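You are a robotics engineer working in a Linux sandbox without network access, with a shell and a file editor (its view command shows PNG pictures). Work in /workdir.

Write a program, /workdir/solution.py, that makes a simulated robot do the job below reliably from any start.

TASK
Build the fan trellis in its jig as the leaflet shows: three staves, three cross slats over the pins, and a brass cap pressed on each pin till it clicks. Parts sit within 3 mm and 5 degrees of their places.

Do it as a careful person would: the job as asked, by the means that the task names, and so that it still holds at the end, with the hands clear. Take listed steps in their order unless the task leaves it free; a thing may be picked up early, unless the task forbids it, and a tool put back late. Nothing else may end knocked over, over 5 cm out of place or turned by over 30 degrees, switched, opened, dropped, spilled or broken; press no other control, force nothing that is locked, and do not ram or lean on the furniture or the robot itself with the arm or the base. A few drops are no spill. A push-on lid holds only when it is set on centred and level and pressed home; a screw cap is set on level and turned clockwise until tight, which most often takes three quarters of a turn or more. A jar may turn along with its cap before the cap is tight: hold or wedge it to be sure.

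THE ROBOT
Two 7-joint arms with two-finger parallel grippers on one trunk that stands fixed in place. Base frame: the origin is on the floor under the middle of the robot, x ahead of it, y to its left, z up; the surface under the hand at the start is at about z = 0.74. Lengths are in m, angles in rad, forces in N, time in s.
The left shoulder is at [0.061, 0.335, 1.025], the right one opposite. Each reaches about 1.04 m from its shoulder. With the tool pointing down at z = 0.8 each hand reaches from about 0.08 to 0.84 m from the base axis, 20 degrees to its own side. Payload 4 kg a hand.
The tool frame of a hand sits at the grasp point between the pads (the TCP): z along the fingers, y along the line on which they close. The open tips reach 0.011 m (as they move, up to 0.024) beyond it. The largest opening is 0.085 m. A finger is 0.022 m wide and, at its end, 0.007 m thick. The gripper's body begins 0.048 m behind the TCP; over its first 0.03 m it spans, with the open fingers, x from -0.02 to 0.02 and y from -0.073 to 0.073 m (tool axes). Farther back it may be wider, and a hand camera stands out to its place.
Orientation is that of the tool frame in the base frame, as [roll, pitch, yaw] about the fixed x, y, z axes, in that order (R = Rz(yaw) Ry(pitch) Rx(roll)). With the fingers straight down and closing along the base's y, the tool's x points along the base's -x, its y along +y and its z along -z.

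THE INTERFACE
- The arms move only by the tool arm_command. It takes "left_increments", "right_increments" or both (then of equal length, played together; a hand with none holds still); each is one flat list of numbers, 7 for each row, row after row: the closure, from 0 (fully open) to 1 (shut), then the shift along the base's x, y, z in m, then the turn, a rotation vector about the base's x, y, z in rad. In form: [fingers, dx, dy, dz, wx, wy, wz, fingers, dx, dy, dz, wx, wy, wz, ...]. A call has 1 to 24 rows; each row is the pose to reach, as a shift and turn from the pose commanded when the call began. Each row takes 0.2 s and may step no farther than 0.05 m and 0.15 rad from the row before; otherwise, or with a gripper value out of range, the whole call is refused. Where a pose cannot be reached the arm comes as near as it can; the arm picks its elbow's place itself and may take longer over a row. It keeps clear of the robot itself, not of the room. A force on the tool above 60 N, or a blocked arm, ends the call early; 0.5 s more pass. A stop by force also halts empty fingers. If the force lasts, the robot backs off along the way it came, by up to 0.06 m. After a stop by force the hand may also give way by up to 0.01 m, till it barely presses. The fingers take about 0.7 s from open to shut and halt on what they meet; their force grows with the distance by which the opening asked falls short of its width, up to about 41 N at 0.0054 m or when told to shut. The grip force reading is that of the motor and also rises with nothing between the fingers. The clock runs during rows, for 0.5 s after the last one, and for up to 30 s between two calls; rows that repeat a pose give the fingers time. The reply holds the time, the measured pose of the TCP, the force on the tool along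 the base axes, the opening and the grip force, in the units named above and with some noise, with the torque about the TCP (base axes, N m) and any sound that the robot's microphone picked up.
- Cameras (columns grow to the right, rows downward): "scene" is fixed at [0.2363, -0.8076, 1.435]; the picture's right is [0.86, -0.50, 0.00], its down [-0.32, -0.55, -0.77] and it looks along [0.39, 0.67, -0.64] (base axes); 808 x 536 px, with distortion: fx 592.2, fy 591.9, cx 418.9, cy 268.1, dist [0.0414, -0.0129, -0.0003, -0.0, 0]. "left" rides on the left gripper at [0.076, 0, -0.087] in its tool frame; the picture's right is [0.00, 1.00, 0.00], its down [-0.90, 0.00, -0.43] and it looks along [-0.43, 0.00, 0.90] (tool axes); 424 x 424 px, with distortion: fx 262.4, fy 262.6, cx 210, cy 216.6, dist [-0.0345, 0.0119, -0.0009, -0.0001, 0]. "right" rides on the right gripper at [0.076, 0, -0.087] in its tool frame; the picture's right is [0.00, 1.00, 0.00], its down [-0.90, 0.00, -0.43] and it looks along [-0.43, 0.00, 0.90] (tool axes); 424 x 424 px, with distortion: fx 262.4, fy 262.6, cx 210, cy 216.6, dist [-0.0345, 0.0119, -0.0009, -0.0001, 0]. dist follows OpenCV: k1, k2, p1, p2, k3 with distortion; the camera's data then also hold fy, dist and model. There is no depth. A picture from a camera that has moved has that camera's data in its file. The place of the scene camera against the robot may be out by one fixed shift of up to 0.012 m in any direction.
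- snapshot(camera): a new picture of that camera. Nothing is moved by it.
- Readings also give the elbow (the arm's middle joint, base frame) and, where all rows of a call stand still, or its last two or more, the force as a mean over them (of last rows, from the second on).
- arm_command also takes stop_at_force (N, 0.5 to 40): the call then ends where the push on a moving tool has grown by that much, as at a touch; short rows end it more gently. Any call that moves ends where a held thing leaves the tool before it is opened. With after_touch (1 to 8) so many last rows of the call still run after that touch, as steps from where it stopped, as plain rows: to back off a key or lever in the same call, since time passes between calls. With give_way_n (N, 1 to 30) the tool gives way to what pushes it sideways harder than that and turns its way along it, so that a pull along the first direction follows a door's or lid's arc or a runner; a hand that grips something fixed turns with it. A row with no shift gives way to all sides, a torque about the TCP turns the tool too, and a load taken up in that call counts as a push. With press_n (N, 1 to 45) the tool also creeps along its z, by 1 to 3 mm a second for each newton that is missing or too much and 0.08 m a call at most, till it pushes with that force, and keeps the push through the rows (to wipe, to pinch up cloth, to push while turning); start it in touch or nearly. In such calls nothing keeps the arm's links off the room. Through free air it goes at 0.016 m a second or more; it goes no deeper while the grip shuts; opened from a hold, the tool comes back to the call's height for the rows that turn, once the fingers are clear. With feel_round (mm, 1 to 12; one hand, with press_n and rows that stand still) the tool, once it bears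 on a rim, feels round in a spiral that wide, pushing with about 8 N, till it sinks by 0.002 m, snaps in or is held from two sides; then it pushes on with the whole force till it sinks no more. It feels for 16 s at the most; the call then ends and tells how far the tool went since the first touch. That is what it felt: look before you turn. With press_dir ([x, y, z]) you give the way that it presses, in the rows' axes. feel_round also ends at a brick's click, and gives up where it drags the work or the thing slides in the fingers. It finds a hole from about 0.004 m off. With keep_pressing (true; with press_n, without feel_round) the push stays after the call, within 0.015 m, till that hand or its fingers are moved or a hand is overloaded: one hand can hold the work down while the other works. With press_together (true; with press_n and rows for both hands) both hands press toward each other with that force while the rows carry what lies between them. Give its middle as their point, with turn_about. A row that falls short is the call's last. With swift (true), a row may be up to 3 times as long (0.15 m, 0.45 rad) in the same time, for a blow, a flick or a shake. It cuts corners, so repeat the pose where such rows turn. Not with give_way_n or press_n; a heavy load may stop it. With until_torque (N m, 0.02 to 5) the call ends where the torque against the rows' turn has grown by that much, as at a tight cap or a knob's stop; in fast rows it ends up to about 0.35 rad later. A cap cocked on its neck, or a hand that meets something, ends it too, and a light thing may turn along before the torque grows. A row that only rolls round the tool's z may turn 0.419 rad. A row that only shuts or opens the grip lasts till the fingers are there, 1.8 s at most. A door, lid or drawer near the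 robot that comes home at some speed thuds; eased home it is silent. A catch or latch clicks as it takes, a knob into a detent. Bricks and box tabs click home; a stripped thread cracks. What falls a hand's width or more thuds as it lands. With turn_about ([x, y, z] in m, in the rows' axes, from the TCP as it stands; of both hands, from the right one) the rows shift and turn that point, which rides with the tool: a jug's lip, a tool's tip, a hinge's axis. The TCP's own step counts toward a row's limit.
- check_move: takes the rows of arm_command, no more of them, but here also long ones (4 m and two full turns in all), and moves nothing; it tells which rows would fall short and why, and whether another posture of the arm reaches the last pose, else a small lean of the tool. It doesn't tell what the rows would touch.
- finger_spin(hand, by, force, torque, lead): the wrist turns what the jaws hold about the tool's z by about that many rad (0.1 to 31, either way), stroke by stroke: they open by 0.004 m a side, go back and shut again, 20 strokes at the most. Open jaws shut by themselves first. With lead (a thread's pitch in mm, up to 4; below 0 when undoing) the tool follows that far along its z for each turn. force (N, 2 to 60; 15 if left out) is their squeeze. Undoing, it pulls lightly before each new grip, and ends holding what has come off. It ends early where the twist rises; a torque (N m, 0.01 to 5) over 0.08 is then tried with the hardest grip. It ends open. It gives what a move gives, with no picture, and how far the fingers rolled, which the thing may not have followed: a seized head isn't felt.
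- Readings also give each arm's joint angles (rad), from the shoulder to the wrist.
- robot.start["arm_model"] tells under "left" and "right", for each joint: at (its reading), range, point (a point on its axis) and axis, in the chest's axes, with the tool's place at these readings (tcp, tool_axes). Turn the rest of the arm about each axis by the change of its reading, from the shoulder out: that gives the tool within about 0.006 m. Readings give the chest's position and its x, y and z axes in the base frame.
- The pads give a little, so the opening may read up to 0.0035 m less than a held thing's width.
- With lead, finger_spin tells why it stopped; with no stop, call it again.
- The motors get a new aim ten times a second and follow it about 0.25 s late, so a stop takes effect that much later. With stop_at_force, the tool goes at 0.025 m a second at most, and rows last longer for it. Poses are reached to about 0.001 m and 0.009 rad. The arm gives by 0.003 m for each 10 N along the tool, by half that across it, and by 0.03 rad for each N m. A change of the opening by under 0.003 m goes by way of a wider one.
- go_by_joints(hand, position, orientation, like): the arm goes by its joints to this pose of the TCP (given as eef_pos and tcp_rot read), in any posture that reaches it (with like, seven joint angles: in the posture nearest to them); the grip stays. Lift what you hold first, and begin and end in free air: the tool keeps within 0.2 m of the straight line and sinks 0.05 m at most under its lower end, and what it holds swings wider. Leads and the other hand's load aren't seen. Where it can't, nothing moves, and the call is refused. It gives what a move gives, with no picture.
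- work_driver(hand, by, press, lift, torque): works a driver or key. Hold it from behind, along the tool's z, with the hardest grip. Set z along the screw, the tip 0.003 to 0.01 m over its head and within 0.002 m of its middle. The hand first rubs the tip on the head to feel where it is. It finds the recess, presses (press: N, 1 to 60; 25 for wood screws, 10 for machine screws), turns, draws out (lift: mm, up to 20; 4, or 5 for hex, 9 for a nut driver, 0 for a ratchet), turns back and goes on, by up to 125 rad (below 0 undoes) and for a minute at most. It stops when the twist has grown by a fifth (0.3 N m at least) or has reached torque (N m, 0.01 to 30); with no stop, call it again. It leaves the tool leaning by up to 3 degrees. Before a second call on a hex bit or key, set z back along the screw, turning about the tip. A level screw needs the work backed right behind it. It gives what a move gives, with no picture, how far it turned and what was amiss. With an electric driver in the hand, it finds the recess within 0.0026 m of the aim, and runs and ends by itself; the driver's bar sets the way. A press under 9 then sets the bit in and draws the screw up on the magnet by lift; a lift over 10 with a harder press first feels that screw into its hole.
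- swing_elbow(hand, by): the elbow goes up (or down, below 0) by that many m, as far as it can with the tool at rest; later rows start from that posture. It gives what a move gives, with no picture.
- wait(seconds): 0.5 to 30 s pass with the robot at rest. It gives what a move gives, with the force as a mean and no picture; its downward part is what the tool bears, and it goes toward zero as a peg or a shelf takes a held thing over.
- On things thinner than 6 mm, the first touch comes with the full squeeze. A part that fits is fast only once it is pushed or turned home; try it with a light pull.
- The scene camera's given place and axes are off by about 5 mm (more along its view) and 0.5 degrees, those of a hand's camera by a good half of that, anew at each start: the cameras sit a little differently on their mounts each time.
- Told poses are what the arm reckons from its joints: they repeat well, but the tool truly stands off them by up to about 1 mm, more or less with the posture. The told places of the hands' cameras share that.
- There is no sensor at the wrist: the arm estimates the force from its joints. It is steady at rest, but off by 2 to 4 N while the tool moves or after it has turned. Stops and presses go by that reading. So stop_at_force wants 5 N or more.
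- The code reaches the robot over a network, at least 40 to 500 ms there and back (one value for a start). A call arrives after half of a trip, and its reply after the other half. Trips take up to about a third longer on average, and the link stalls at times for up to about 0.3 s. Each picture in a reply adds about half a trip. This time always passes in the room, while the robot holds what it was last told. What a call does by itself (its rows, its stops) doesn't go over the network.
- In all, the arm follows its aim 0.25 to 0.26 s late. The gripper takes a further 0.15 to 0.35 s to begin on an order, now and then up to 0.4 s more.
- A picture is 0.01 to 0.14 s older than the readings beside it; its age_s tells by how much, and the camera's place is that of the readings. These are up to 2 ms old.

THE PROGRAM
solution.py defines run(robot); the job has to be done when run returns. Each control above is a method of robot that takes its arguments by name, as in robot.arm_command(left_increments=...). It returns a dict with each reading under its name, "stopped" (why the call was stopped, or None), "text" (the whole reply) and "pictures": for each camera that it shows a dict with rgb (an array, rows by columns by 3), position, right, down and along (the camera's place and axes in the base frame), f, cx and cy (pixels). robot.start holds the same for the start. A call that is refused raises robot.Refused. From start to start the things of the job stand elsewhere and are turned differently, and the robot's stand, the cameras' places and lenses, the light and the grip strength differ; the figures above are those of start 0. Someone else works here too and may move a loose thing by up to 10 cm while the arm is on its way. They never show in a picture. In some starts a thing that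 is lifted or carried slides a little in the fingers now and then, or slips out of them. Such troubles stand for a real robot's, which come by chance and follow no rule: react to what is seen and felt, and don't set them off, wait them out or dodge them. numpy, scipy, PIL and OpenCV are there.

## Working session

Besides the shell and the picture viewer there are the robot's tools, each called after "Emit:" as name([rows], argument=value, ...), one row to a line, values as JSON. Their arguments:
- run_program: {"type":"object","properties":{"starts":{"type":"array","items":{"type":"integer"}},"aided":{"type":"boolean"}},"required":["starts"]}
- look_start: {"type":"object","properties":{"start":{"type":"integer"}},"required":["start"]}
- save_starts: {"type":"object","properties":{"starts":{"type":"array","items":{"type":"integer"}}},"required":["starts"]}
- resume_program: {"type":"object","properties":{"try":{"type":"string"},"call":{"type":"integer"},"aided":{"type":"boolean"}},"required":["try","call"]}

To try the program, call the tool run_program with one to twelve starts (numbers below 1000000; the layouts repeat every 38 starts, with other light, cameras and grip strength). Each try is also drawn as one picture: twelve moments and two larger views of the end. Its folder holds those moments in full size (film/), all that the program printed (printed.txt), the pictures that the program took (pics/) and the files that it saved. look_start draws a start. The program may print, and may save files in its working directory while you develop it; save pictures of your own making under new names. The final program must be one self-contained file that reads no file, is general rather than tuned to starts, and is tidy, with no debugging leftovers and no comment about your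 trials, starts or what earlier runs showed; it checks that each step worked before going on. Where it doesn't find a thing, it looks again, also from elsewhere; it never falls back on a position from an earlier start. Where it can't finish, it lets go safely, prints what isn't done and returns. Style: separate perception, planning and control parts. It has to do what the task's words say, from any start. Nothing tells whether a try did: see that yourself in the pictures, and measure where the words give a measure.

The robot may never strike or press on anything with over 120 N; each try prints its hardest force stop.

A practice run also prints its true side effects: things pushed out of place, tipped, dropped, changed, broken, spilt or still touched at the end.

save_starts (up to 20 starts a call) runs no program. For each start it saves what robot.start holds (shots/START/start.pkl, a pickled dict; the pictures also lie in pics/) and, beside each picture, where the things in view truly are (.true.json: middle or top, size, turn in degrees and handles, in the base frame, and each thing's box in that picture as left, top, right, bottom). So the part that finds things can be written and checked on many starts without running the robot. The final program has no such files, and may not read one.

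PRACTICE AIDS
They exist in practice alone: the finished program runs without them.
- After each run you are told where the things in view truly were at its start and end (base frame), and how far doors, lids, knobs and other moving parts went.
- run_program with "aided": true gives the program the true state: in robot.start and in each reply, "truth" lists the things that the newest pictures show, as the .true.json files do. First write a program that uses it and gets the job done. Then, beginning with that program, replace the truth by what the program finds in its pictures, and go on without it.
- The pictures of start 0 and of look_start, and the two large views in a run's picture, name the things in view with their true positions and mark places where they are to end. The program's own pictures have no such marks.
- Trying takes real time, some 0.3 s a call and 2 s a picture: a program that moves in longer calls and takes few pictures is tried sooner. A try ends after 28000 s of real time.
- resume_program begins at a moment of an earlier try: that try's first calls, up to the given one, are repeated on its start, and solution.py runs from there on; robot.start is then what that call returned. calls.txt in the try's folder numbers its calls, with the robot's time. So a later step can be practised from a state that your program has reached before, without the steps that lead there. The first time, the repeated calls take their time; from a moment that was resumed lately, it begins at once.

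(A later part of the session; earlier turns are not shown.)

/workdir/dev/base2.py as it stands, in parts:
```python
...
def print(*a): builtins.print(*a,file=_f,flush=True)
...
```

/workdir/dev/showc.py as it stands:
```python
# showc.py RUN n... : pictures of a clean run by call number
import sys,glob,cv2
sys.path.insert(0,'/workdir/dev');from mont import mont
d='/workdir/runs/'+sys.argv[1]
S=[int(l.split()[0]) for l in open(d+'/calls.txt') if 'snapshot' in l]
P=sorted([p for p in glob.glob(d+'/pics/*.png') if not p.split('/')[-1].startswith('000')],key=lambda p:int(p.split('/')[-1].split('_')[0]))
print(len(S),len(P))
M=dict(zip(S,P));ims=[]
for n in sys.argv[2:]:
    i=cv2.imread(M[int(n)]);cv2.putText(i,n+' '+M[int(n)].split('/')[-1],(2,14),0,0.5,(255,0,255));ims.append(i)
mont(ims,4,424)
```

Emit:
run_program(starts=[212,213,214,215,216,217,218,219,220,221,222,241])

```text
start 212: the program ran to its end; ended at 883 s after 475 calls; force stops 0; side effects: none; picture: runs/034_start212/film.png
truly, at the start (base frame, m): white trellis jig middle [0.495, -0.071, 0.758], turned 8.0 degrees; pinned stave middle [0.609, 0.188, 0.764], turned -160.0 degrees; pinned stave middle [0.66, 0.285, 0.764], turned 0.0 degrees; notched stave middle [0.677, 0.326, 0.757], turned -5.0 degrees; short cross slat middle [0.702, -0.29, 0.761], turned -90.0 degrees; medium cross slat middle [0.702, -0.345, 0.761], turned -90.0 degrees; long cross slat middle [0.702, -0.4, 0.761], turned -90.0 degrees; brass dome cap middle [0.448, -0.442, 0.747], turned 162.0 degrees; brass dome cap middle [0.793, -0.213, 0.756], turned -111.0 degrees; brass dome cap middle [0.603, -0.275, 0.756], turned -41.0 degrees; brass dome cap middle [0.389, -0.243, 0.747], turned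 107.0 degrees; brass dome cap middle [0.399, -0.286, 0.747], turned 48.0 degrees; brass dome cap middle [0.473, -0.363, 0.747], turned 175.0 degrees; trellis kit board middle [0.66, -0.06, 0.748], turned -90.0 degrees
truly, at the end (base frame, m): white trellis jig middle [0.494, -0.071, 0.758], turned 8.0 degrees; pinned stave middle [0.483, -0.015, 0.775], turned 23.0 degrees; pinned stave middle [0.498, -0.126, 0.776], turned -6.0 degrees; notched stave middle [0.496, -0.07, 0.769], turned 8.0 degrees; short cross slat middle [0.452, -0.076, 0.775], turned -172.0 degrees; medium cross slat middle [0.529, -0.065, 0.778], turned -172.0 degrees; long cross slat middle [0.605, -0.054, 0.782], turned -172.0 degrees; brass dome cap middle [0.617, -0.138, 0.794], turned -173.0 degrees; brass dome cap middle [0.593, 0.031, 0.793], turned -102.0 degrees; brass dome cap middle [0.519, 0.0, 0.79], turned 0.0 degrees; brass dome cap middle [0.445, -0.031, 0.786], turned 114.0 degrees; brass dome cap middle [0.458, -0.122, 0.787], turned 57.0 degrees; brass dome cap middle [0.537, -0.13, 0.79], turned -152.0 degrees; trellis kit board middle [0.66, -0.06, 0.748], turned -90.0 degrees
notched stave: the left arm was stopped: stopped in row 10 (left hand): the held thing left the tool; the commanded pose is now the measured one
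right cap of the long slat: the cap has been moved
The trellis is built, and all six caps have clicked home.

start 213: the program ran to its end; ended at 758 s after 428 calls; force stops 0; side effects: none; picture: runs/034_start213/film.png
truly, at the start (base frame, m): white trellis jig middle [0.643, -0.076, 0.759], turned 2.0 degrees; pinned stave middle [0.66, 0.165, 0.764], turned 0.0 degrees; pinned stave middle [0.587, 0.35, 0.764], turned -10.0 degrees; notched stave middle [0.66, 0.225, 0.757], turned 0.0 degrees; short cross slat middle [0.702, -0.29, 0.761], turned -90.0 degrees; medium cross slat middle [0.703, -0.345, 0.761], turned -90.0 degrees; long cross slat middle [0.703, -0.4, 0.761], turned -90.0 degrees; brass dome cap middle [0.751, -0.434, 0.756], turned -51.0 degrees; brass dome cap middle [0.74, -0.489, 0.747], turned 0.0 degrees; brass dome cap middle [0.421, -0.258, 0.747], turned -150.0 degrees; brass dome cap middle [0.424, -0.332, 0.747], turned 180.0 degrees; brass dome cap middle [0.563, -0.223, 0.756], turned 85.0 degrees; brass dome cap middle [0.565, -0.446, 0.756], turned 36.0 degrees; trellis kit board middle [0.66, -0.06, 0.748], turned -90.0 degrees
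truly, at the end (base frame, m): white trellis jig middle [0.644, -0.076, 0.759], turned 2.0 degrees; pinned stave middle [0.64, -0.02, 0.776], turned 16.0 degrees; pinned stave middle [0.643, -0.133, 0.776], turned -12.0 degrees; notched stave middle [0.646, -0.076, 0.769], turned 2.0 degrees; short cross slat middle [0.604, -0.078, 0.777], turned 2.0 degrees; medium cross slat middle [0.681, -0.076, 0.777], turned -178.0 degrees; long cross slat middle [0.759, -0.073, 0.777], turned 2.0 degrees; brass dome cap middle [0.683, -0.141, 0.789], turned 36.0 degrees; brass dome cap middle [0.761, -0.158, 0.789], turned -79.0 degrees; brass dome cap middle [0.604, -0.124, 0.789], turned -128.0 degrees; brass dome cap middle [0.679, -0.009, 0.789], turned -52.0 degrees; brass dome cap middle [0.602, -0.031, 0.789], turned 142.0 degrees; brass dome cap middle [0.756, 0.013, 0.789], turned 127.0 degrees; trellis kit board middle [0.66, -0.06, 0.748], turned -90.0 degrees; trellis leaflet middle [0.943, -0.15, 0.873], turned -91.0 degrees
left cap of the short slat: the cap is not where it was
The trellis is built, and all six caps have clicked home.

start 214: the program ran to its end; ended at 781 s after 410 calls; force stops 0; side effects: none; picture: runs/034_start214/film.png
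truly, at the start (base frame, m): white trellis jig middle [0.602, 0.055, 0.759], turned 165.0 degrees; pinned stave middle [0.765, 0.268, 0.764], turned -8.0 degrees; pinned stave middle [0.622, 0.439, 0.764], turned -5.0 degrees; notched stave middle [0.66, 0.325, 0.757], turned 0.0 degrees; short cross slat middle [0.703, -0.19, 0.761], turned -90.0 degrees; medium cross slat middle [0.703, -0.245, 0.761], turned -90.0 degrees; long cross slat middle [0.703, -0.3, 0.761], turned -90.0 degrees; brass dome cap middle [0.539, -0.36, 0.756], turned 126.0 degrees; brass dome cap middle [0.425, -0.15, 0.747], turned 16.0 degrees; brass dome cap middle [0.427, -0.345, 0.747], turned 36.0 degrees; brass dome cap middle [0.481, -0.273, 0.747], turned -125.0 degrees; brass dome cap middle [0.622, -0.356, 0.756], turned -113.0 degrees; brass dome cap middle [0.582, -0.16, 0.756], turned 59.0 degrees; trellis kit board middle [0.66, 0.04, 0.748], turned -90.0 degrees
truly, at the end (base frame, m): white trellis jig middle [0.602, 0.056, 0.759], turned 165.0 degrees; pinned stave middle [0.619, 0.11, 0.776], turned 150.0 degrees; pinned stave middle [0.59, 0.001, 0.776], turned 179.0 degrees; notched stave middle [0.6, 0.056, 0.769], turned 165.0 degrees; short cross slat middle [0.642, 0.045, 0.777], turned -16.0 degrees; medium cross slat middle [0.567, 0.065, 0.777], turned -15.0 degrees; long cross slat middle [0.492, 0.087, 0.777], turned -15.0 degrees; brass dome cap middle [0.515, 0.169, 0.789], turned 130.0 degrees; brass dome cap middle [0.654, 0.09, 0.789], turned 57.0 degrees; brass dome cap middle [0.47, 0.004, 0.789], turned 78.0 degrees; brass dome cap middle [0.55, 0.002, 0.789], turned -77.0 degrees; brass dome cap middle [0.584, 0.129, 0.789], turned -80.0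 degrees; brass dome cap middle [0.63, 0.0, 0.789], turned 87.0 degrees; trellis kit board middle [0.66, 0.04, 0.748], turned -90.0 degrees
The trellis is built, and all six caps have clicked home.

start 215: the program ran to its end; ended at 804 s after 449 calls; force stops 0; side effects: none; picture: runs/034_start215/film.png
truly, at the start (base frame, m): white trellis jig middle [0.544, 0.173, 0.759], turned -163.0 degrees; pinned stave middle [0.66, 0.365, 0.764], turned 0.0 degrees; pinned stave middle [0.66, 0.485, 0.764], turned 0.0 degrees; notched stave middle [0.66, 0.425, 0.757], turned 0.0 degrees; short cross slat middle [0.703, -0.09, 0.761], turned -90.0 degrees; medium cross slat middle [0.703, -0.145, 0.761], turned -90.0 degrees; long cross slat middle [0.703, -0.2, 0.761], turned -90.0 degrees; brass dome cap middle [0.798, 0.045, 0.756], turned -140.0 degrees; brass dome cap middle [0.525, -0.036, 0.756], turned 176.0 degrees; brass dome cap middle [0.492, -0.254, 0.747], turned -89.0 degrees; brass dome cap middle [0.462, -0.078, 0.747], turned -144.0 degrees; brass dome cap middle [0.513, -0.288, 0.747], turned -100.0 degrees; brass dome cap middle [0.79, -0.112, 0.756], turned -6.0 degrees; trellis kit board middle [0.66, 0.14, 0.748], turned -90.0 degrees
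truly, at the end (base frame, m): white trellis jig middle [0.545, 0.173, 0.759], turned -163.0 degrees; pinned stave middle [0.564, 0.12, 0.776], turned -149.0 degrees; pinned stave middle [0.53, 0.227, 0.776], turned -176.0 degrees; notched stave middle [0.543, 0.172, 0.769], turned -162.0 degrees; short cross slat middle [0.584, 0.185, 0.777], turned -163.0 degrees; medium cross slat middle [0.51, 0.162, 0.777], turned 17.0 degrees; long cross slat middle [0.436, 0.138, 0.777], turned 18.0 degrees; brass dome cap middle [0.57, 0.23, 0.789], turned 176.0 degrees; brass dome cap middle [0.598, 0.141, 0.789], turned -152.0 degrees; brass dome cap middle [0.411, 0.22, 0.789], turned 87.0 degrees; brass dome cap middle [0.53, 0.099, 0.789], turned -119.0 degrees; brass dome cap middle [0.462, 0.058, 0.789], turned -43.0 degrees; brass dome cap middle [0.49, 0.225, 0.789], turned 42.0 degrees; trellis kit board middle [0.66, 0.14, 0.748], turned -90.0 degrees
right cap of the long slat: the fingers did not close on the cap
The trellis is built, and all six caps have clicked home.

start 216: the program ran to its end; ended at 800 s after 408 calls; force stops 0; side effects: none; picture: runs/034_start216/film.png
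truly, at the start (base frame, m): white trellis jig middle [0.532, 0.14, 0.758], turned 167.0 degrees; pinned stave middle [0.71, 0.365, 0.764], turned 0.0 degrees; pinned stave middle [0.578, 0.414, 0.764], turned 5.0 degrees; notched stave middle [0.696, 0.562, 0.757], turned 13.0 degrees; short cross slat middle [0.753, -0.09, 0.761], turned -90.0 degrees; medium cross slat middle [0.753, -0.145, 0.761], turned -90.0 degrees; long cross slat middle [0.753, -0.2, 0.761], turned -90.0 degrees; brass dome cap middle [0.471, -0.217, 0.747], turned 94.0 degrees; brass dome cap middle [0.603, -0.147, 0.756], turned 119.0 degrees; brass dome cap middle [0.649, -0.076, 0.756], turned 172.0 degrees; brass dome cap middle [0.841, -0.1, 0.756], turned -91.0 degrees; brass dome cap middle [0.847, 0.01, 0.756], turned -81.0 degrees; brass dome cap middle [0.603, -0.254, 0.756], turned 121.0 degrees; trellis kit board middle [0.71, 0.14, 0.748], turned -90.0 degrees
truly, at the end (base frame, m): white trellis jig middle [0.531, 0.141, 0.758], turned 167.0 degrees; pinned stave middle [0.545, 0.196, 0.776], turned 153.0 degrees; pinned stave middle [0.52, 0.085, 0.775], turned -179.0 degrees; notched stave middle [0.529, 0.141, 0.769], turned 167.0 degrees; short cross slat middle [0.57, 0.132, 0.778], turned -13.0 degrees; medium cross slat middle [0.495, 0.15, 0.775], turned -13.0 degrees; long cross slat middle [0.419, 0.167, 0.771], turned -13.0 degrees; brass dome cap middle [0.509, 0.214, 0.787], turned -171.0 degrees; brass dome cap middle [0.48, 0.085, 0.786], turned 153.0 degrees; brass dome cap middle [0.56, 0.086, 0.789], turned -167.0 degrees; brass dome cap middle [0.438, 0.25, 0.784], turned -45.0 degrees; brass dome cap middle [0.58, 0.177, 0.79], turned -159.0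 degrees; brass dome cap middle [0.4, 0.083, 0.782], turned 132.0 degrees; trellis kit board middle [0.71, 0.14, 0.748], turned -90.0 degrees
The trellis is built, and all six caps have clicked home.

start 217: the program ran to its end; ended at 705 s after 400 calls; force stops 0; side effects: none; picture: runs/034_start217/film.png
truly, at the start (base frame, m): white trellis jig middle [0.569, 0.075, 0.759], turned -169.0 degrees; pinned stave middle [0.521, 0.259, 0.764], turned -6.0 degrees; pinned stave middle [0.585, 0.435, 0.764], turned -171.0 degrees; notched stave middle [0.66, 0.325, 0.757], turned 0.0 degrees; short cross slat middle [0.703, -0.19, 0.761], turned -90.0 degrees; medium cross slat middle [0.703, -0.245, 0.761], turned -90.0 degrees; long cross slat middle [0.703, -0.3, 0.761], turned -90.0 degrees; brass dome cap middle [0.727, -0.095, 0.756], turned 73.0 degrees; brass dome cap middle [0.431, -0.142, 0.747], turned -92.0 degrees; brass dome cap middle [0.425, -0.31, 0.747], turned -32.0 degrees; brass dome cap middle [0.534, -0.294, 0.756], turned -78.0 degrees; brass dome cap middle [0.467, -0.279, 0.747], turned 119.0 degrees; brass dome cap middle [0.555, -0.258, 0.756], turned -17.0 degrees; trellis kit board middle [0.66, 0.04, 0.748], turned -90.0 degrees
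truly, at the end (base frame, m): white trellis jig middle [0.569, 0.076, 0.759], turned -169.0 degrees; pinned stave middle [0.561, 0.132, 0.776], turned 177.0 degrees; pinned stave middle [0.583, 0.021, 0.776], turned -155.0 degrees; notched stave middle [0.567, 0.075, 0.769], turned -169.0 degrees; short cross slat middle [0.61, 0.083, 0.777], turned 11.0 degrees; medium cross slat middle [0.533, 0.069, 0.777], turned 11.0 degrees; long cross slat middle [0.458, 0.054, 0.777], turned 11.0 degrees; brass dome cap middle [0.601, 0.129, 0.789], turned 90.0 degrees; brass dome cap middle [0.619, 0.038, 0.789], turned -68.0 degrees; brass dome cap middle [0.474, -0.029, 0.789], turned 8.0 degrees; brass dome cap middle [0.442, 0.138, 0.789], turned -31.0 degrees; brass dome cap middle [0.547, 0.004, 0.789], turned 148.0 degrees; brass dome cap middle [0.521, 0.134, 0.789], turned 10.0 degrees; trellis kit board middle [0.66, 0.04, 0.748], turned -90.0 degrees
The trellis is built, and all six caps have clicked home.

start 218: the program ran to its end; ended at 785 s after 414 calls; force stops 0; side effects: none; picture: runs/034_start218/film.png
truly, at the start (base frame, m): white trellis jig middle [0.678, 0.036, 0.759], turned 78.0 degrees; pinned stave middle [0.667, 0.302, 0.764], turned -9.0 degrees; pinned stave middle [0.66, 0.385, 0.764], turned 0.0 degrees; notched stave middle [0.662, 0.476, 0.754], turned -7.0 degrees; short cross slat middle [0.703, -0.19, 0.761], turned -90.0 degrees; medium cross slat middle [0.703, -0.245, 0.761], turned -90.0 degrees; long cross slat middle [0.703, -0.3, 0.761], turned -90.0 degrees; brass dome cap middle [0.45, 0.092, 0.747], turned -65.0 degrees; brass dome cap middle [0.426, -0.149, 0.747], turned 93.0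 degrees; brass dome cap middle [0.352, -0.115, 0.747], turned 27.0 degrees; brass dome cap middle [0.426, -0.297, 0.747], turned 64.0 degrees; brass dome cap middle [0.562, -0.371, 0.756], turned -113.0 degrees; brass dome cap middle [0.531, -0.267, 0.756], turned 77.0 degrees; trellis kit board middle [0.66, 0.04, 0.748], turned -90.0 degrees
truly, at the end (base frame, m): white trellis jig middle [0.679, 0.036, 0.759], turned 78.0 degrees; pinned stave middle [0.623, 0.045, 0.776], turned 92.0 degrees; pinned stave middle [0.733, 0.022, 0.776], turned 64.0 degrees; notched stave middle [0.679, 0.038, 0.769], turned 78.0 degrees; short cross slat middle [0.67, -0.004, 0.777], turned -101.0 degrees; medium cross slat middle [0.686, 0.071, 0.777], turned -102.0 degrees; long cross slat middle [0.702, 0.148, 0.777], turned -102.0 degrees; brass dome cap middle [0.624, 0.005, 0.789], turned -78.0 degrees; brass dome cap middle [0.622, 0.085, 0.789], turned 146.0 degrees; brass dome cap middle [0.751, 0.058, 0.789], turned 46.0 degrees; brass dome cap middle [0.619, 0.165, 0.789], turned 98.0 degrees; brass dome cap middle [0.786, 0.13, 0.789], turned -5.0 degrees; brass dome cap middle [0.716, -0.014, 0.789], turned 156.0 degrees; trellis kit board middle [0.66, 0.04, 0.748], turned -90.0 degrees; trellis leaflet middle [0.942, -0.125, 0.873], turned -91.0 degrees
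The trellis is built, and all six caps have clicked home.

start 219: the program ran to its end; ended at 1013 s after 540 calls; force stops 0; side effects: none; picture: runs/034_start219/film.png
truly, at the start (base frame, m): white trellis jig middle [0.575, 0.033, 0.759], turned 180.0 degrees; pinned stave middle [0.627, 0.528, 0.761], turned 14.0 degrees; pinned stave middle [0.66, 0.435, 0.764], turned 0.0 degrees; notched stave middle [0.66, 0.375, 0.757], turned 0.0 degrees; short cross slat middle [0.702, -0.14, 0.761], turned -90.0 degrees; medium cross slat middle [0.702, -0.195, 0.761], turned -90.0 degrees; long cross slat middle [0.702, -0.25, 0.761], turned -90.0 degrees; brass dome cap middle [0.413, -0.216, 0.747], turned -67.0 degrees; brass dome cap middle [0.532, 0.195, 0.756], turned -7.0 degrees; brass dome cap middle [0.799, -0.04, 0.756], turned 119.0 degrees; brass dome cap middle [0.711, -0.105, 0.756], turned -13.0 degrees; brass dome cap middle [0.642, -0.323, 0.756], turned 76.0 degrees; brass dome cap middle [0.501, -0.261, 0.756], turned -25.0 degrees; trellis kit board middle [0.66, 0.09, 0.748], turned -90.0 degrees
truly, at the end (base frame, m): white trellis jig middle [0.575, 0.033, 0.759], turned 179.0 degrees; pinned stave middle [0.578, -0.023, 0.776], turned -166.0 degrees; pinned stave middle [0.579, 0.09, 0.776], turned 166.0 degrees; notched stave middle [0.574, 0.033, 0.769], turned 180.0 degrees; short cross slat middle [0.617, 0.033, 0.777], turned 0.0 degrees; medium cross slat middle [0.54, 0.034, 0.777], turned -1.0 degrees; long cross slat middle [0.463, 0.033, 0.777], turned 0.0 degrees; brass dome cap middle [0.539, -0.033, 0.789], turned -52.0 degrees; brass dome cap middle [0.618, 0.08, 0.789], turned -9.0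 degrees; brass dome cap middle [0.54, 0.1, 0.789], turned 140.0 degrees; brass dome cap middle [0.617, -0.014, 0.789], turned -40.0 degrees; brass dome cap middle [0.463, 0.12, 0.789], turned 81.0 degrees; brass dome cap middle [0.461, -0.051, 0.789], turned -4.0 degrees; trellis kit board middle [0.66, 0.09, 0.748], turned -90.0 degrees
right cap of the medium slat: the right arm was stopped: stopped in row 8 (right hand): the held thing left the tool; the commanded pose is now the measured one
right cap of the long slat: the right arm was stopped: stopped in row 7 (right hand): the held thing left the tool; the commanded pose is now the measured one
The trellis is built, and all six caps have clicked home.

start 220: the program ran to its end; ended at 976 s after 544 calls; force stops 0; side effects: none; picture: runs/034_start220/film.png
truly, at the start (base frame, m): white trellis jig middle [0.578, 0.011, 0.759], turned 21.0 degrees; pinned stave middle [0.613, 0.366, 0.764], turned -178.0 degrees; pinned stave middle [0.716, 0.427, 0.764], turned -4.0 degrees; notched stave middle [0.66, 0.325, 0.757], turned 0.0 degrees; short cross slat middle [0.703, -0.19, 0.761], turned -90.0 degrees; medium cross slat middle [0.703, -0.245, 0.761], turned -90.0 degrees; long cross slat middle [0.703, -0.3, 0.761], turned -90.0 degrees; brass dome cap middle [0.47, -0.249, 0.747], turned -51.0 degrees; brass dome cap middle [0.507, -0.409, 0.748], turned -17.0 degrees; brass dome cap middle [0.474, -0.203, 0.747], turned -48.0 degrees; brass dome cap middle [0.632, -0.432, 0.747], turned -163.0 degrees; brass dome cap middle [0.527, -0.337, 0.756], turned 19.0 degrees; brass dome cap middle [0.405, -0.244, 0.747], turned 75.0 degrees; trellis kit board middle [0.66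, 0.04, 0.748], turned -90.0 degrees
truly, at the end (base frame, m): white trellis jig middle [0.59, 0.019, 0.759], turned 19.0 degrees; pinned stave middle [0.57, 0.071, 0.776], turned 33.0 degrees; pinned stave middle [0.607, -0.035, 0.776], turned 5.0 degrees; notched stave middle [0.592, 0.019, 0.769], turned 19.0 degrees; short cross slat middle [0.552, 0.005, 0.777], turned -161.0 degrees; medium cross slat middle [0.625, 0.03, 0.777], turned 19.0 degrees; long cross slat middle [0.698, 0.055, 0.777], turned 19.0 degrees; brass dome cap middle [0.567, -0.039, 0.789], turned -52.0 degrees; brass dome cap middle [0.67, 0.137, 0.789], turned -118.0 degrees; brass dome cap middle [0.536, 0.05, 0.789], turned -22.0 degrees; brass dome cap middle [0.726, -0.024, 0.789], turned -116.0 degrees; brass dome cap middle [0.647, -0.032, 0.789], turned 37.0 degrees; brass dome cap middle [0.603, 0.093, 0.789], turned 107.0 degrees; trellis kit board middle [0.66, 0.04, 0.748], turned -90.0 degrees
left pinned stave: the left arm was stopped: stopped in row 8 (left hand): the held thing left the tool; the commanded pose is now the measured one
right cap of the medium slat: the right arm was stopped: stopped in row 15 (right hand): the held thing left the tool; the commanded pose is now the measured one
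The trellis is built, and all six caps have clicked home.

start 221: the program ran to its end; ended at 1624 s after 884 calls; force stops 0; side effects: none; picture: runs/034_start221/film.png
truly, at the start (base frame, m): white trellis jig middle [0.675, 0.09, 0.759], turned -90.0 degrees; pinned stave middle [0.71, 0.315, 0.764], turned 0.0 degrees; pinned stave middle [0.778, 0.425, 0.764], turned -3.0 degrees; notched stave middle [0.71, 0.375, 0.757], turned 0.0 degrees; short cross slat middle [0.753, -0.14, 0.761], turned -90.0 degrees; medium cross slat middle [0.753, -0.195, 0.761], turned -90.0 degrees; long cross slat middle [0.753, -0.25, 0.761], turned -90.0 degrees; brass dome cap middle [0.817, -0.013, 0.756], turned 23.0 degrees; brass dome cap middle [0.529, -0.13, 0.747], turned 44.0 degrees; brass dome cap middle [0.452, -0.046, 0.747], turned 132.0 degrees; brass dome cap middle [0.519, -0.242, 0.747], turned -40.0 degrees; brass dome cap middle [0.585, -0.25, 0.756], turned -120.0 degrees; brass dome cap middle [0.763, -0.314, 0.756], turned 37.0 degrees; trellis kit board middle [0.71, 0.09, 0.748], turned -90.0 degrees
truly, at the end (base frame, m): white trellis jig middle [0.676, 0.09, 0.759], turned -90.0 degrees; pinned stave middle [0.732, 0.093, 0.776], turned -76.0 degrees; pinned stave middle [0.62, 0.093, 0.776], turned -104.0 degrees; notched stave middle [0.676, 0.088, 0.769], turned -90.0 degrees; short cross slat middle [0.676, 0.132, 0.777], turned -90.0 degrees; medium cross slat middle [0.676, 0.054, 0.777], turned -90.0 degrees; long cross slat middle [0.676, -0.023, 0.777], turned -90.0 degrees; brass dome cap middle [0.629, 0.132, 0.789], turned 66.0 degrees; brass dome cap middle [0.61, 0.054, 0.789], turned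 -97.0 degrees; brass dome cap middle [0.722, 0.131, 0.789], turned 146.0 degrees; brass dome cap middle [0.591, -0.023, 0.789], turned -28.0 degrees; brass dome cap middle [0.742, 0.054, 0.789], turned -85.0 degrees; brass dome cap middle [0.761, -0.024, 0.789], turned 50.0 degrees; trellis kit board middle [0.71, 0.09, 0.748], turned -90.0 degrees
left cap of the short slat: the pin is not bare
left cap of the short slat: the pin is not bare
left cap of the short slat: the pin is not bare
left cap of the short slat: the pin is not bare
left cap of the short slat: the pin is not bare
left cap of the short slat: the pin is not bare
left cap of the short slat: the pin is not bare
left cap of the short slat: the pin is not bare
left cap of the short slat: the pin is not bare
The trellis is built, and all six caps have clicked home.

start 222: the program ran to its end; ended at 770 s after 386 calls; force stops 0; side effects: none; picture: runs/034_start222/film.png
truly, at the start (base frame, m): white trellis jig middle [0.622, -0.031, 0.759], turned -173.0 degrees; pinned stave middle [0.66, 0.165, 0.764], turned 0.0 degrees; pinned stave middle [0.729, 0.259, 0.764], turned 1.0 degrees; notched stave middle [0.648, 0.336, 0.757], turned 9.0 degrees; short cross slat middle [0.702, -0.29, 0.761], turned -90.0 degrees; medium cross slat middle [0.702, -0.345, 0.761], turned -90.0 degrees; long cross slat middle [0.702, -0.4, 0.761], turned -90.0 degrees; brass dome cap middle [0.645, -0.435, 0.756], turned 107.0 degrees; brass dome cap middle [0.509, -0.332, 0.756], turned -160.0 degrees; brass dome cap middle [0.411, -0.358, 0.747], turned -123.0 degrees; brass dome cap middle [0.436, -0.209, 0.747], turned -114.0 degrees; brass dome cap middle [0.449, -0.398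, 0.747], turned -138.0 degrees; brass dome cap middle [0.455, -0.312, 0.747], turned -157.0 degrees; trellis kit board middle [0.66, -0.06, 0.748], turned -90.0 degrees
truly, at the end (base frame, m): white trellis jig middle [0.623, -0.031, 0.759], turned -173.0 degrees; pinned stave middle [0.619, 0.026, 0.776], turned 173.0 degrees; pinned stave middle [0.633, -0.086, 0.776], turned -159.0 degrees; notched stave middle [0.621, -0.031, 0.769], turned -173.0 degrees; short cross slat middle [0.664, -0.025, 0.777], turned 6.0 degrees; medium cross slat middle [0.587, -0.034, 0.777], turned -173.0 degrees; long cross slat middle [0.51, -0.044, 0.777], turned 7.0 degrees; brass dome cap middle [0.521, -0.129, 0.789], turned 108.0 degrees; brass dome cap middle [0.67, -0.072, 0.789], turned -124.0 degrees; brass dome cap middle [0.595, -0.1, 0.789], turned -99.0 degrees; brass dome cap middle [0.658, 0.021, 0.789], turned -93.0 degrees; brass dome cap middle [0.5, 0.04, 0.789], turned -81.0 degrees; brass dome cap middle [0.579, 0.03, 0.789], turned -124.0 degrees; trellis kit board middle [0.66, -0.06, 0.748], turned -90.0 degrees
The trellis is built, and all six caps have clicked home.

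start 241: the program ran to its end; ended at 933 s after 493 calls; force stops 0; side effects: none; picture: runs/034_start241/film.png
truly, at the start (base frame, m): white trellis jig middle [0.729, 0.024, 0.759], turned -99.0 degrees; pinned stave middle [0.71, 0.265, 0.764], turned 0.0 degrees; pinned stave middle [0.71, 0.385, 0.764], turned 0.0 degrees; notched stave middle [0.71, 0.325, 0.757], turned 0.0 degrees; short cross slat middle [0.753, -0.19, 0.761], turned -90.0 degrees; medium cross slat middle [0.753, -0.245, 0.761], turned -90.0 degrees; long cross slat middle [0.753, -0.3, 0.761], turned -90.0 degrees; brass dome cap middle [0.706, -0.365, 0.756], turned 165.0 degrees; brass dome cap middle [0.489, -0.121, 0.747], turned -57.0 degrees; brass dome cap middle [0.577, -0.352, 0.756], turned 32.0 degrees; brass dome cap middle [0.679, -0.333, 0.756], turned -61.0 degrees; brass dome cap middle [0.522, -0.114, 0.747], turned -85.0 degrees; brass dome cap middle [0.623, -0.248, 0.756], turned 140.0 degrees; trellis kit board middle [0.71, 0.04, 0.748], turned -90.0 degrees
truly, at the end (base frame, m): white trellis jig middle [0.729, 0.024, 0.759], turned -99.0 degrees; pinned stave middle [0.786, 0.018, 0.776], turned -85.0 degrees; pinned stave middle [0.675, 0.035, 0.776], turned -113.0 degrees; notched stave middle [0.729, 0.022, 0.769], turned -99.0 degrees; short cross slat middle [0.736, 0.064, 0.777], turned -99.0 degrees; medium cross slat middle [0.724, -0.012, 0.777], turned -99.0 degrees; long cross slat middle [0.713, -0.088, 0.777], turned -99.0 degrees; brass dome cap middle [0.796, -0.102, 0.789], turned 157.0 degrees; brass dome cap middle [0.659, -0.002, 0.789], turned 172.0 degrees; brass dome cap middle [0.628, -0.075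, 0.789], turned 54.0 degrees; brass dome cap middle [0.789, -0.022, 0.789], turned 7.0 degrees; brass dome cap middle [0.69, 0.072, 0.789], turned -77.0 degrees; brass dome cap middle [0.782, 0.057, 0.789], turned 168.0 degrees; trellis kit board middle [0.71, 0.04, 0.748], turned -90.0 degrees; trellis leaflet middle [0.998, -0.092, 0.873], turned -90.0 degrees
right cap of the medium slat: the left arm was stopped: stopped in row 14 (left hand): the held thing left the tool; the commanded pose is now the measured one
The trellis is built, and all six caps have clicked home.
```

```bash
cd /workdir; awk '$1>200 && $1<800 {printf "%s%s ", ($4=="snapshot"?"S":($4=="arm_command"?"":"J")),($4=="snapshot"?$1:".")}' runs/034_start221/calls.txt | sed 's/\. /./g' | grep -oE '\.\.\.\.S[0-9]+ \.S[0-9]+ \.{5,}' | tr '\n' ' '
```

```text
....S208 .S210 .................. ....S243 .S245 ...... ....S295 .S297 ...... ....S346 .S348 ...... ....S398 .S400 ...... ....S449 .S451 ...... ....S500 .S502 ...... ....S551 .S553 ...... ....S602 .S604 ...... ....S654 .S656 ...... ....S706 .S708 ................. ....S755 .S757 .................. ....S791 .S793 ...... 
```

```bash
cd /workdir; python dev/showc.py 034_start221 208 210 243 245 295 297 654 656 706 708 791 793
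```

```text
265 265
```

View /workdir/dev/a.png

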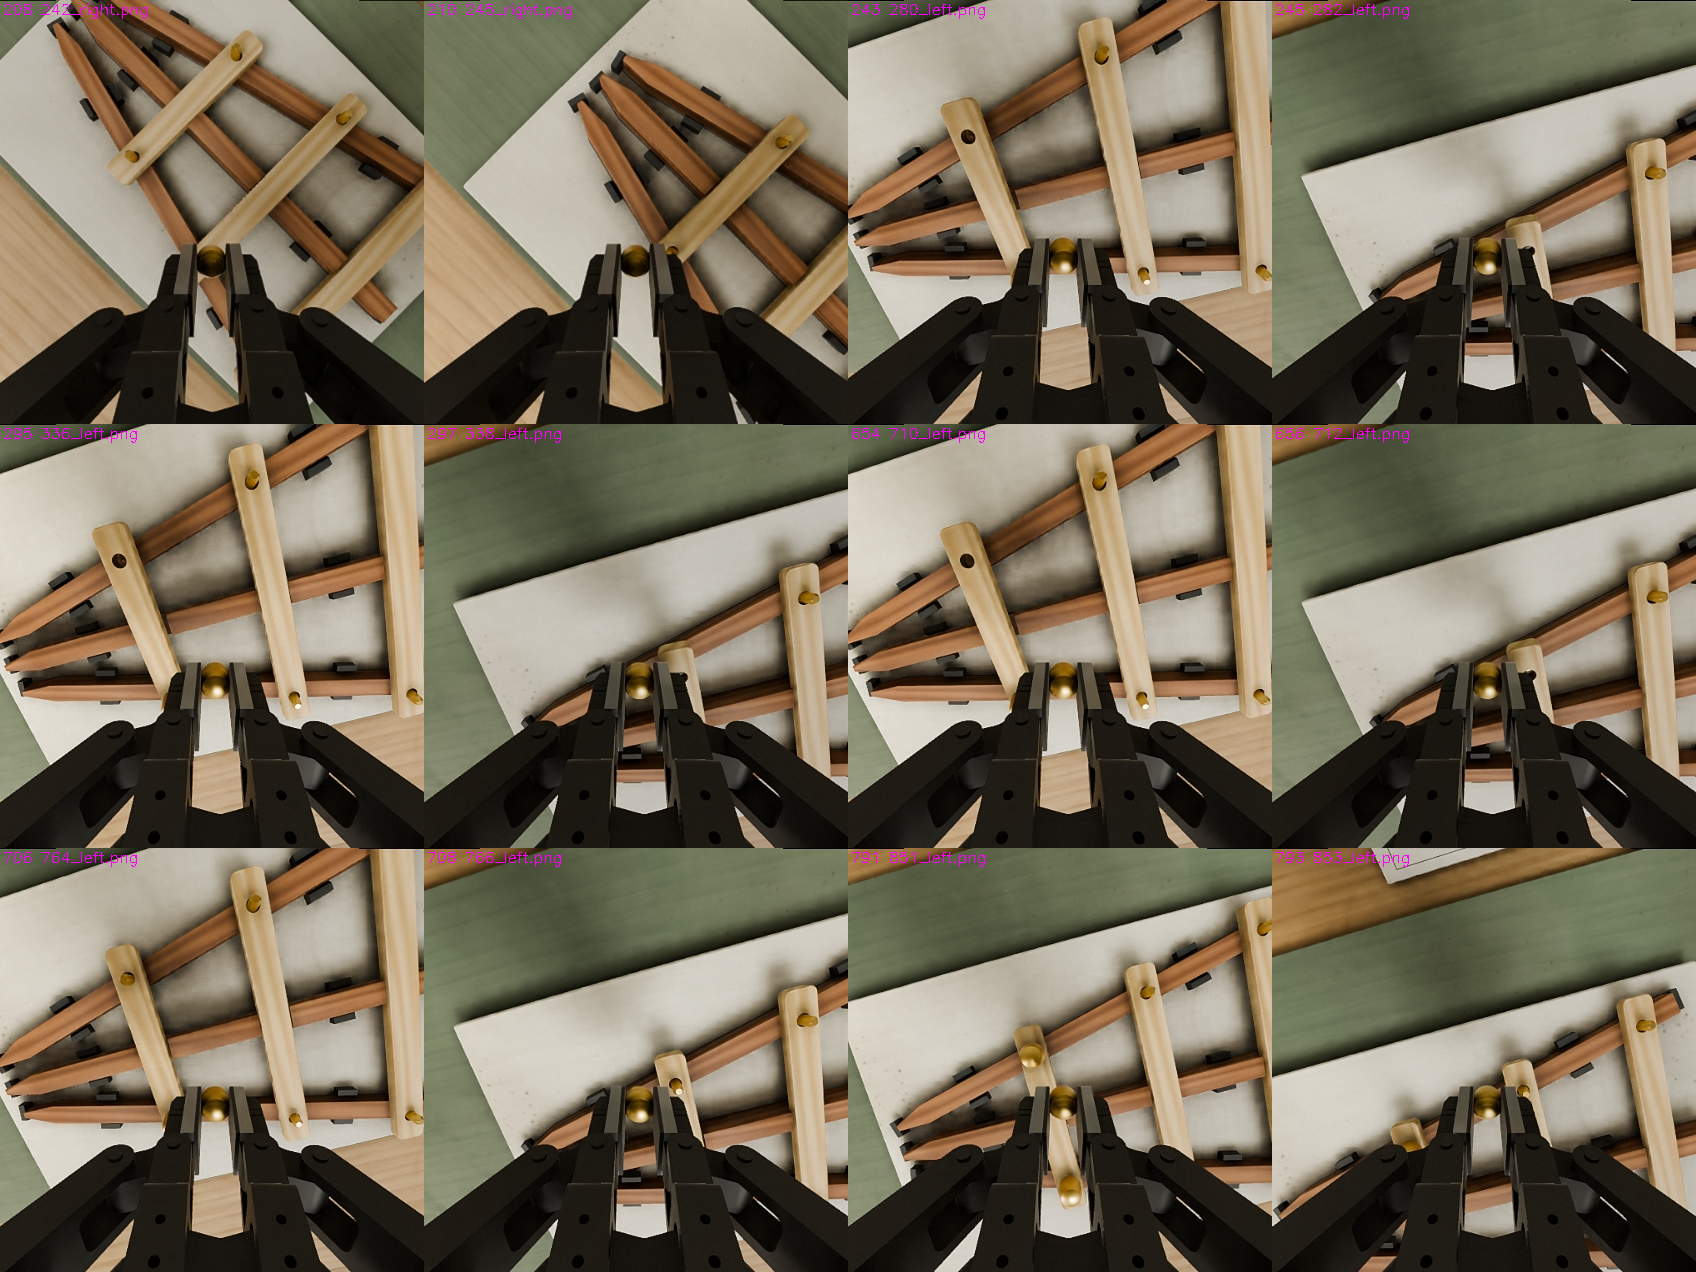

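```bash
cd /workdir; sed -n '210,243p' runs/034_start221/calls.txt | awk '{printf "%s %s %s; ",$1,$2,substr($4,1,3)}'; echo; sed -n '656,706p' runs/034_start221/calls.txt | awk '{printf "%s %s %s; ",$1,$2,substr($4,1,3)}'; cat > dev/probe.py <<'E'
def run(robot):
    s=robot.start
    print({k:v for k,v in s.items() if k.startswith('right') and 'joint' not in k and 'elbow' not in k or k in('heard','stopped')})
    robot.snapshot(camera='scene');robot.snapshot(camera='right')
    raise RuntimeError("probe only")
E
cp dev/probe.py solution.py; sed -n '/^def make_gripper/,/^def [a-z_]*(/p;/^def tip_reach/,/^$/p' src/20_geometry.py
```

```text
210 377.7 sna; 211 379.4 arm; 212 380.5 arm; 213 381.6 arm; 214 382.6 arm; 215 383.6 arm; 216 385.2 arm; 217 386.4 arm; 218 387.9 arm; 219 389.2 arm; 220 390.5 arm; 221 391.7 arm; 222 392.9 arm; 223 394.1 arm; 224 395.3 arm; 225 396.7 arm; 226 397.9 arm; 227 399.6 arm; 228 402.8 arm; 229 402.9 sna; 230 407.1 arm; 231 407.2 sna; 232 412.3 arm; 233 415.1 arm; 234 415.2 sna; 235 421.0 arm; 236 422.3 arm; 237 427.1 arm; 238 427.2 sna; 239 428.5 arm; 240 430.7 arm; 241 432.1 arm; 242 436.3 arm; 243 436.4 sna; 
656 1213.0 sna; 657 1216.4 arm; 658 1219.0 arm; 659 1220.2 arm; 660 1221.9 arm; 661 1223.7 arm; 662 1227.8 arm; 663 1227.9 sna; 664 1230.1 arm; 665 1230.2 sna; 666 1232.5 arm; 667 1232.7 sna; 668 1235.5 arm; 669 1235.6 sna; 670 1237.9 arm; 671 1238.0 sna; 672 1240.3 arm; 673 1240.4 sna; 674 1244.0 arm; 675 1246.4 go_; 676 1248.7 arm; 677 1248.8 sna; 678 1251.1 arm; 679 1251.2 sna; 680 1253.5 arm; 681 1253.6 sna; 682 1256.5 arm; 683 1256.6 sna; 684 1258.9 arm; 685 1259.0 sna; 686 1261.2 arm; 687 1261.4 sna; 688 1266.8 arm; 689 1268.8 go_; 690 1272.0 arm; 691 1272.2 sna; 692 1277.3 arm; 693 1278.1 arm; 694 1278.2 sna; 695 1283.4 arm; 696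 1288.4 arm; 697 1290.8 arm; 698 1290.9 sna; 699 1297.2 arm; 700 1298.2 arm; 701 1298.3 sna; 702 1299.6 arm; 703 1301.8 arm; 704 1303.0 arm; 705 1307.3 arm; 706 1307.4 sna; def tip_reach(gap):
    """How far the finger tips stand beyond the TCP; the fingers swing on links as they open."""
    return 0.024 - 0.0572 + np.sqrt(0.0572 ** 2 - (gap / 2 - 0.0055) ** 2)

def make_gripper(gap):
    """The gripper in its tool frame: two pads with true edges, then roomy hulls for the rest."""
    y, tip = gap / 2 / MM, tip_reach(gap) / MM
    rounding = [(11, 37.5), (11, 5.5), (10.3, 2.7), (8.2, 0.6), (5.5, -0.1)]
    pad = np.vstack([box((-x, x), (y + 0.1, y + 6.4), (tip - z,)) for x, z in rounding])
    back = np.vstack([box((-7.5, 7.5), (y + 4, y + 12), (tip - 7,)),
                      box((-7.5, 7.5), (y + 4, y + 13), (tip - 40,))])
    knuckle = np.vstack([box((-12, 12), (y + 1, y + 15), (tip - 37,)),
                         box((-18, 18), (y, y + 15), (tip - 60,)),
                         box((-18, 18), (6, 21), (-82,))])
    link = np.vstack([box((-12, 12), (y + 10, y + 30), (tip - 44,)),
                      box((-12, 12), (y + 10, y + 46), (tip - 75, tip - 90))])
    sides = [[points * (1, sign, 1) for sign in (-1, 1)] for points in (pad, back, knuckle, link)]
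    solids = [Solid(points, DARK) for points in sides[0]]
    solids += [Solid(points, DARK, edged=False) for pair in sides[1:] for points in pair]
    palm = np.vstack([box((-15, 15), (-24, 24), (-52,)), box((-38, 38), (-30, 30), (-80,))])
    return Shape("gripper", solids + [Solid(palm, DARK, edged=False)])
```

Emit:
resume_program(try="034_start221", call=223)

```text
start 221: the program crashed; ended at 395 s after 2 calls; force stops 0; side effects: tr cap00 is still touched; picture: runs/035_start221/film.png
truly, at the start (base frame, m): white trellis jig middle [0.675, 0.09, 0.759], turned -90.0 degrees; pinned stave middle [0.71, 0.315, 0.764], turned 0.0 degrees; pinned stave middle [0.778, 0.425, 0.764], turned -3.0 degrees; notched stave middle [0.71, 0.375, 0.757], turned 0.0 degrees; short cross slat middle [0.753, -0.14, 0.761], turned -90.0 degrees; medium cross slat middle [0.753, -0.195, 0.761], turned -90.0 degrees; long cross slat middle [0.753, -0.25, 0.761], turned -90.0 degrees; brass dome cap middle [0.817, -0.013, 0.756], turned 23.0 degrees; brass dome cap middle [0.529, -0.13, 0.747], turned 44.0 degrees; brass dome cap middle [0.452, -0.046, 0.747], turned 132.0 degrees; brass dome cap middle [0.519, -0.242, 0.747], turned -40.0 degrees; brass dome cap middle [0.585, -0.25, 0.756], turned -120.0 degrees; brass dome cap middle [0.763, -0.314, 0.756], turned 37.0 degrees; trellis kit board middle [0.71, 0.09, 0.748], turned -90.0 degrees
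truly, at the end (base frame, m): white trellis jig middle [0.675, 0.09, 0.759], turned -90.0 degrees; pinned stave middle [0.732, 0.093, 0.776], turned -76.0 degrees; pinned stave middle [0.619, 0.093, 0.776], turned -104.0 degrees; notched stave middle [0.675, 0.088, 0.769], turned -90.0 degrees; short cross slat middle [0.676, 0.131, 0.777], turned -90.0 degrees; medium cross slat middle [0.676, 0.054, 0.777], turned -90.0 degrees; long cross slat middle [0.676, -0.024, 0.777], turned -90.0 degrees; brass dome cap middle [0.629, 0.131, 0.789], turned 66.0 degrees; brass dome cap middle [0.529, -0.13, 0.747], turned 44.0 degrees; brass dome cap middle [0.452, -0.046, 0.747], turned 132.0 degrees; brass dome cap middle [0.519, -0.242, 0.747], turned -40.0 degrees; brass dome cap middle [0.585, -0.25, 0.756], turned -120.0 degrees; brass dome cap middle [0.763, -0.314, 0.756], turned 37.0 degrees; trellis kit board middle [0.71, 0.09, 0.748], turned -90.0 degrees; trellis leaflet middle [0.994, -0.105, 0.873], turned -89.0 degrees
{'stopped': None, 'right_eef_pos': [0.6209, 0.1245, 0.8066], 'right_tcp_rot': [-3.134, -0.459, 0.784], 'right_force': [-1.1, -0.8, 12.4], 'right_torque': [-0.26, 0.42, 0.02], 'right_finger_gap': 0.0147, 'right_finger_force': 32.9, 'heard': 'snap'}
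Traceback (most recent call last):
  File "solution.py", line 5, in run
    raise RuntimeError("probe only")
RuntimeError: probe only
```

Emit:
resume_program(try="034_start221", call=225)

```text
start 221: the program crashed; ended at 397 s after 2 calls; force stops 0; side effects: tr cap00 is still touched; picture: runs/036_start221/film.png
truly, at the start (base frame, m): white trellis jig middle [0.675, 0.09, 0.759], turned -90.0 degrees; pinned stave middle [0.71, 0.315, 0.764], turned 0.0 degrees; pinned stave middle [0.778, 0.425, 0.764], turned -3.0 degrees; notched stave middle [0.71, 0.375, 0.757], turned 0.0 degrees; short cross slat middle [0.753, -0.14, 0.761], turned -90.0 degrees; medium cross slat middle [0.753, -0.195, 0.761], turned -90.0 degrees; long cross slat middle [0.753, -0.25, 0.761], turned -90.0 degrees; brass dome cap middle [0.817, -0.013, 0.756], turned 23.0 degrees; brass dome cap middle [0.529, -0.13, 0.747], turned 44.0 degrees; brass dome cap middle [0.452, -0.046, 0.747], turned 132.0 degrees; brass dome cap middle [0.519, -0.242, 0.747], turned -40.0 degrees; brass dome cap middle [0.585, -0.25, 0.756], turned -120.0 degrees; brass dome cap middle [0.763, -0.314, 0.756], turned 37.0 degrees; trellis kit board middle [0.71, 0.09, 0.748], turned -90.0 degrees
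truly, at the end (base frame, m): white trellis jig middle [0.675, 0.09, 0.759], turned -90.0 degrees; pinned stave middle [0.732, 0.093, 0.776], turned -76.0 degrees; pinned stave middle [0.62, 0.093, 0.776], turned -104.0 degrees; notched stave middle [0.676, 0.088, 0.769], turned -90.0 degrees; short cross slat middle [0.676, 0.131, 0.777], turned -90.0 degrees; medium cross slat middle [0.676, 0.054, 0.777], turned -90.0 degrees; long cross slat middle [0.676, -0.024, 0.777], turned -90.0 degrees; brass dome cap middle [0.629, 0.132, 0.789], turned 66.0 degrees; brass dome cap middle [0.529, -0.13, 0.747], turned 44.0 degrees; brass dome cap middle [0.452, -0.046, 0.747], turned 132.0 degrees; brass dome cap middle [0.519, -0.242, 0.747], turned -40.0 degrees; brass dome cap middle [0.585, -0.25, 0.756], turned -120.0 degrees; brass dome cap middle [0.763, -0.314, 0.756], turned 37.0 degrees; trellis kit board middle [0.71, 0.09, 0.748], turned -90.0 degrees; trellis leaflet middle [0.994, -0.105, 0.873], turned -89.0 degrees
{'stopped': None, 'right_eef_pos': [0.6212, 0.1249, 0.8067], 'right_tcp_rot': [-3.134, -0.454, 0.784], 'right_force': [1.8, 1.9, 3.8], 'right_torque': [-0.22, 0.31, 0.0], 'right_finger_gap': 0.0147, 'right_finger_force': 32.9}
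Traceback (most recent call last):
  File "solution.py", line 5, in run
    raise RuntimeError("probe only")
RuntimeError: probe only
```

Emit:
resume_program(try="034_start221", call=226)

```text
start 221: the program crashed; ended at 398 s after 2 calls; force stops 0; side effects: tr slat0 is still touched; picture: runs/037_start221/film.png
truly, at the start (base frame, m): white trellis jig middle [0.675, 0.09, 0.759], turned -90.0 degrees; pinned stave middle [0.71, 0.315, 0.764], turned 0.0 degrees; pinned stave middle [0.778, 0.425, 0.764], turned -3.0 degrees; notched stave middle [0.71, 0.375, 0.757], turned 0.0 degrees; short cross slat middle [0.753, -0.14, 0.761], turned -90.0 degrees; medium cross slat middle [0.753, -0.195, 0.761], turned -90.0 degrees; long cross slat middle [0.753, -0.25, 0.761], turned -90.0 degrees; brass dome cap middle [0.817, -0.013, 0.756], turned 23.0 degrees; brass dome cap middle [0.529, -0.13, 0.747], turned 44.0 degrees; brass dome cap middle [0.452, -0.046, 0.747], turned 132.0 degrees; brass dome cap middle [0.519, -0.242, 0.747], turned -40.0 degrees; brass dome cap middle [0.585, -0.25, 0.756], turned -120.0 degrees; brass dome cap middle [0.763, -0.314, 0.756], turned 37.0 degrees; trellis kit board middle [0.71, 0.09, 0.748], turned -90.0 degrees
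truly, at the end (base frame, m): white trellis jig middle [0.675, 0.09, 0.759], turned -90.0 degrees; pinned stave middle [0.731, 0.093, 0.776], turned -76.0 degrees; pinned stave middle [0.617, 0.094, 0.777], turned -104.0 degrees; notched stave middle [0.676, 0.088, 0.769], turned -90.0 degrees; short cross slat middle [0.673, 0.132, 0.785], turned -91.0 degrees; medium cross slat middle [0.674, 0.054, 0.778], turned -90.0 degrees; long cross slat middle [0.674, -0.023, 0.778], turned -90.0 degrees; brass dome cap middle [0.625, 0.133, 0.789], turned 66.0 degrees; brass dome cap middle [0.529, -0.13, 0.747], turned 44.0 degrees; brass dome cap middle [0.452, -0.046, 0.747], turned 132.0 degrees; brass dome cap middle [0.519, -0.242, 0.747], turned -40.0 degrees; brass dome cap middle [0.585, -0.25, 0.756], turned -120.0 degrees; brass dome cap middle [0.763, -0.314, 0.756], turned 37.0 degrees; trellis kit board middle [0.71, 0.09, 0.748], turned -90.0 degrees; trellis leaflet middle [0.994, -0.105, 0.873], turned -89.0 degrees
{'stopped': None, 'right_eef_pos': [0.6208, 0.1232, 0.8043], 'right_tcp_rot': [-3.138, -0.447, 0.787], 'right_force': [2.6, 0.0, 0.8], 'right_mean force': [2.15, 0.85, 2.42], 'right_torque': [0.08, 0.43, 0.05], 'right_finger_gap': 0.0283, 'right_finger_force': 0.2}
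Traceback (most recent call last):
  File "solution.py", line 5, in run
    raise RuntimeError("probe only")
RuntimeError: probe only
```

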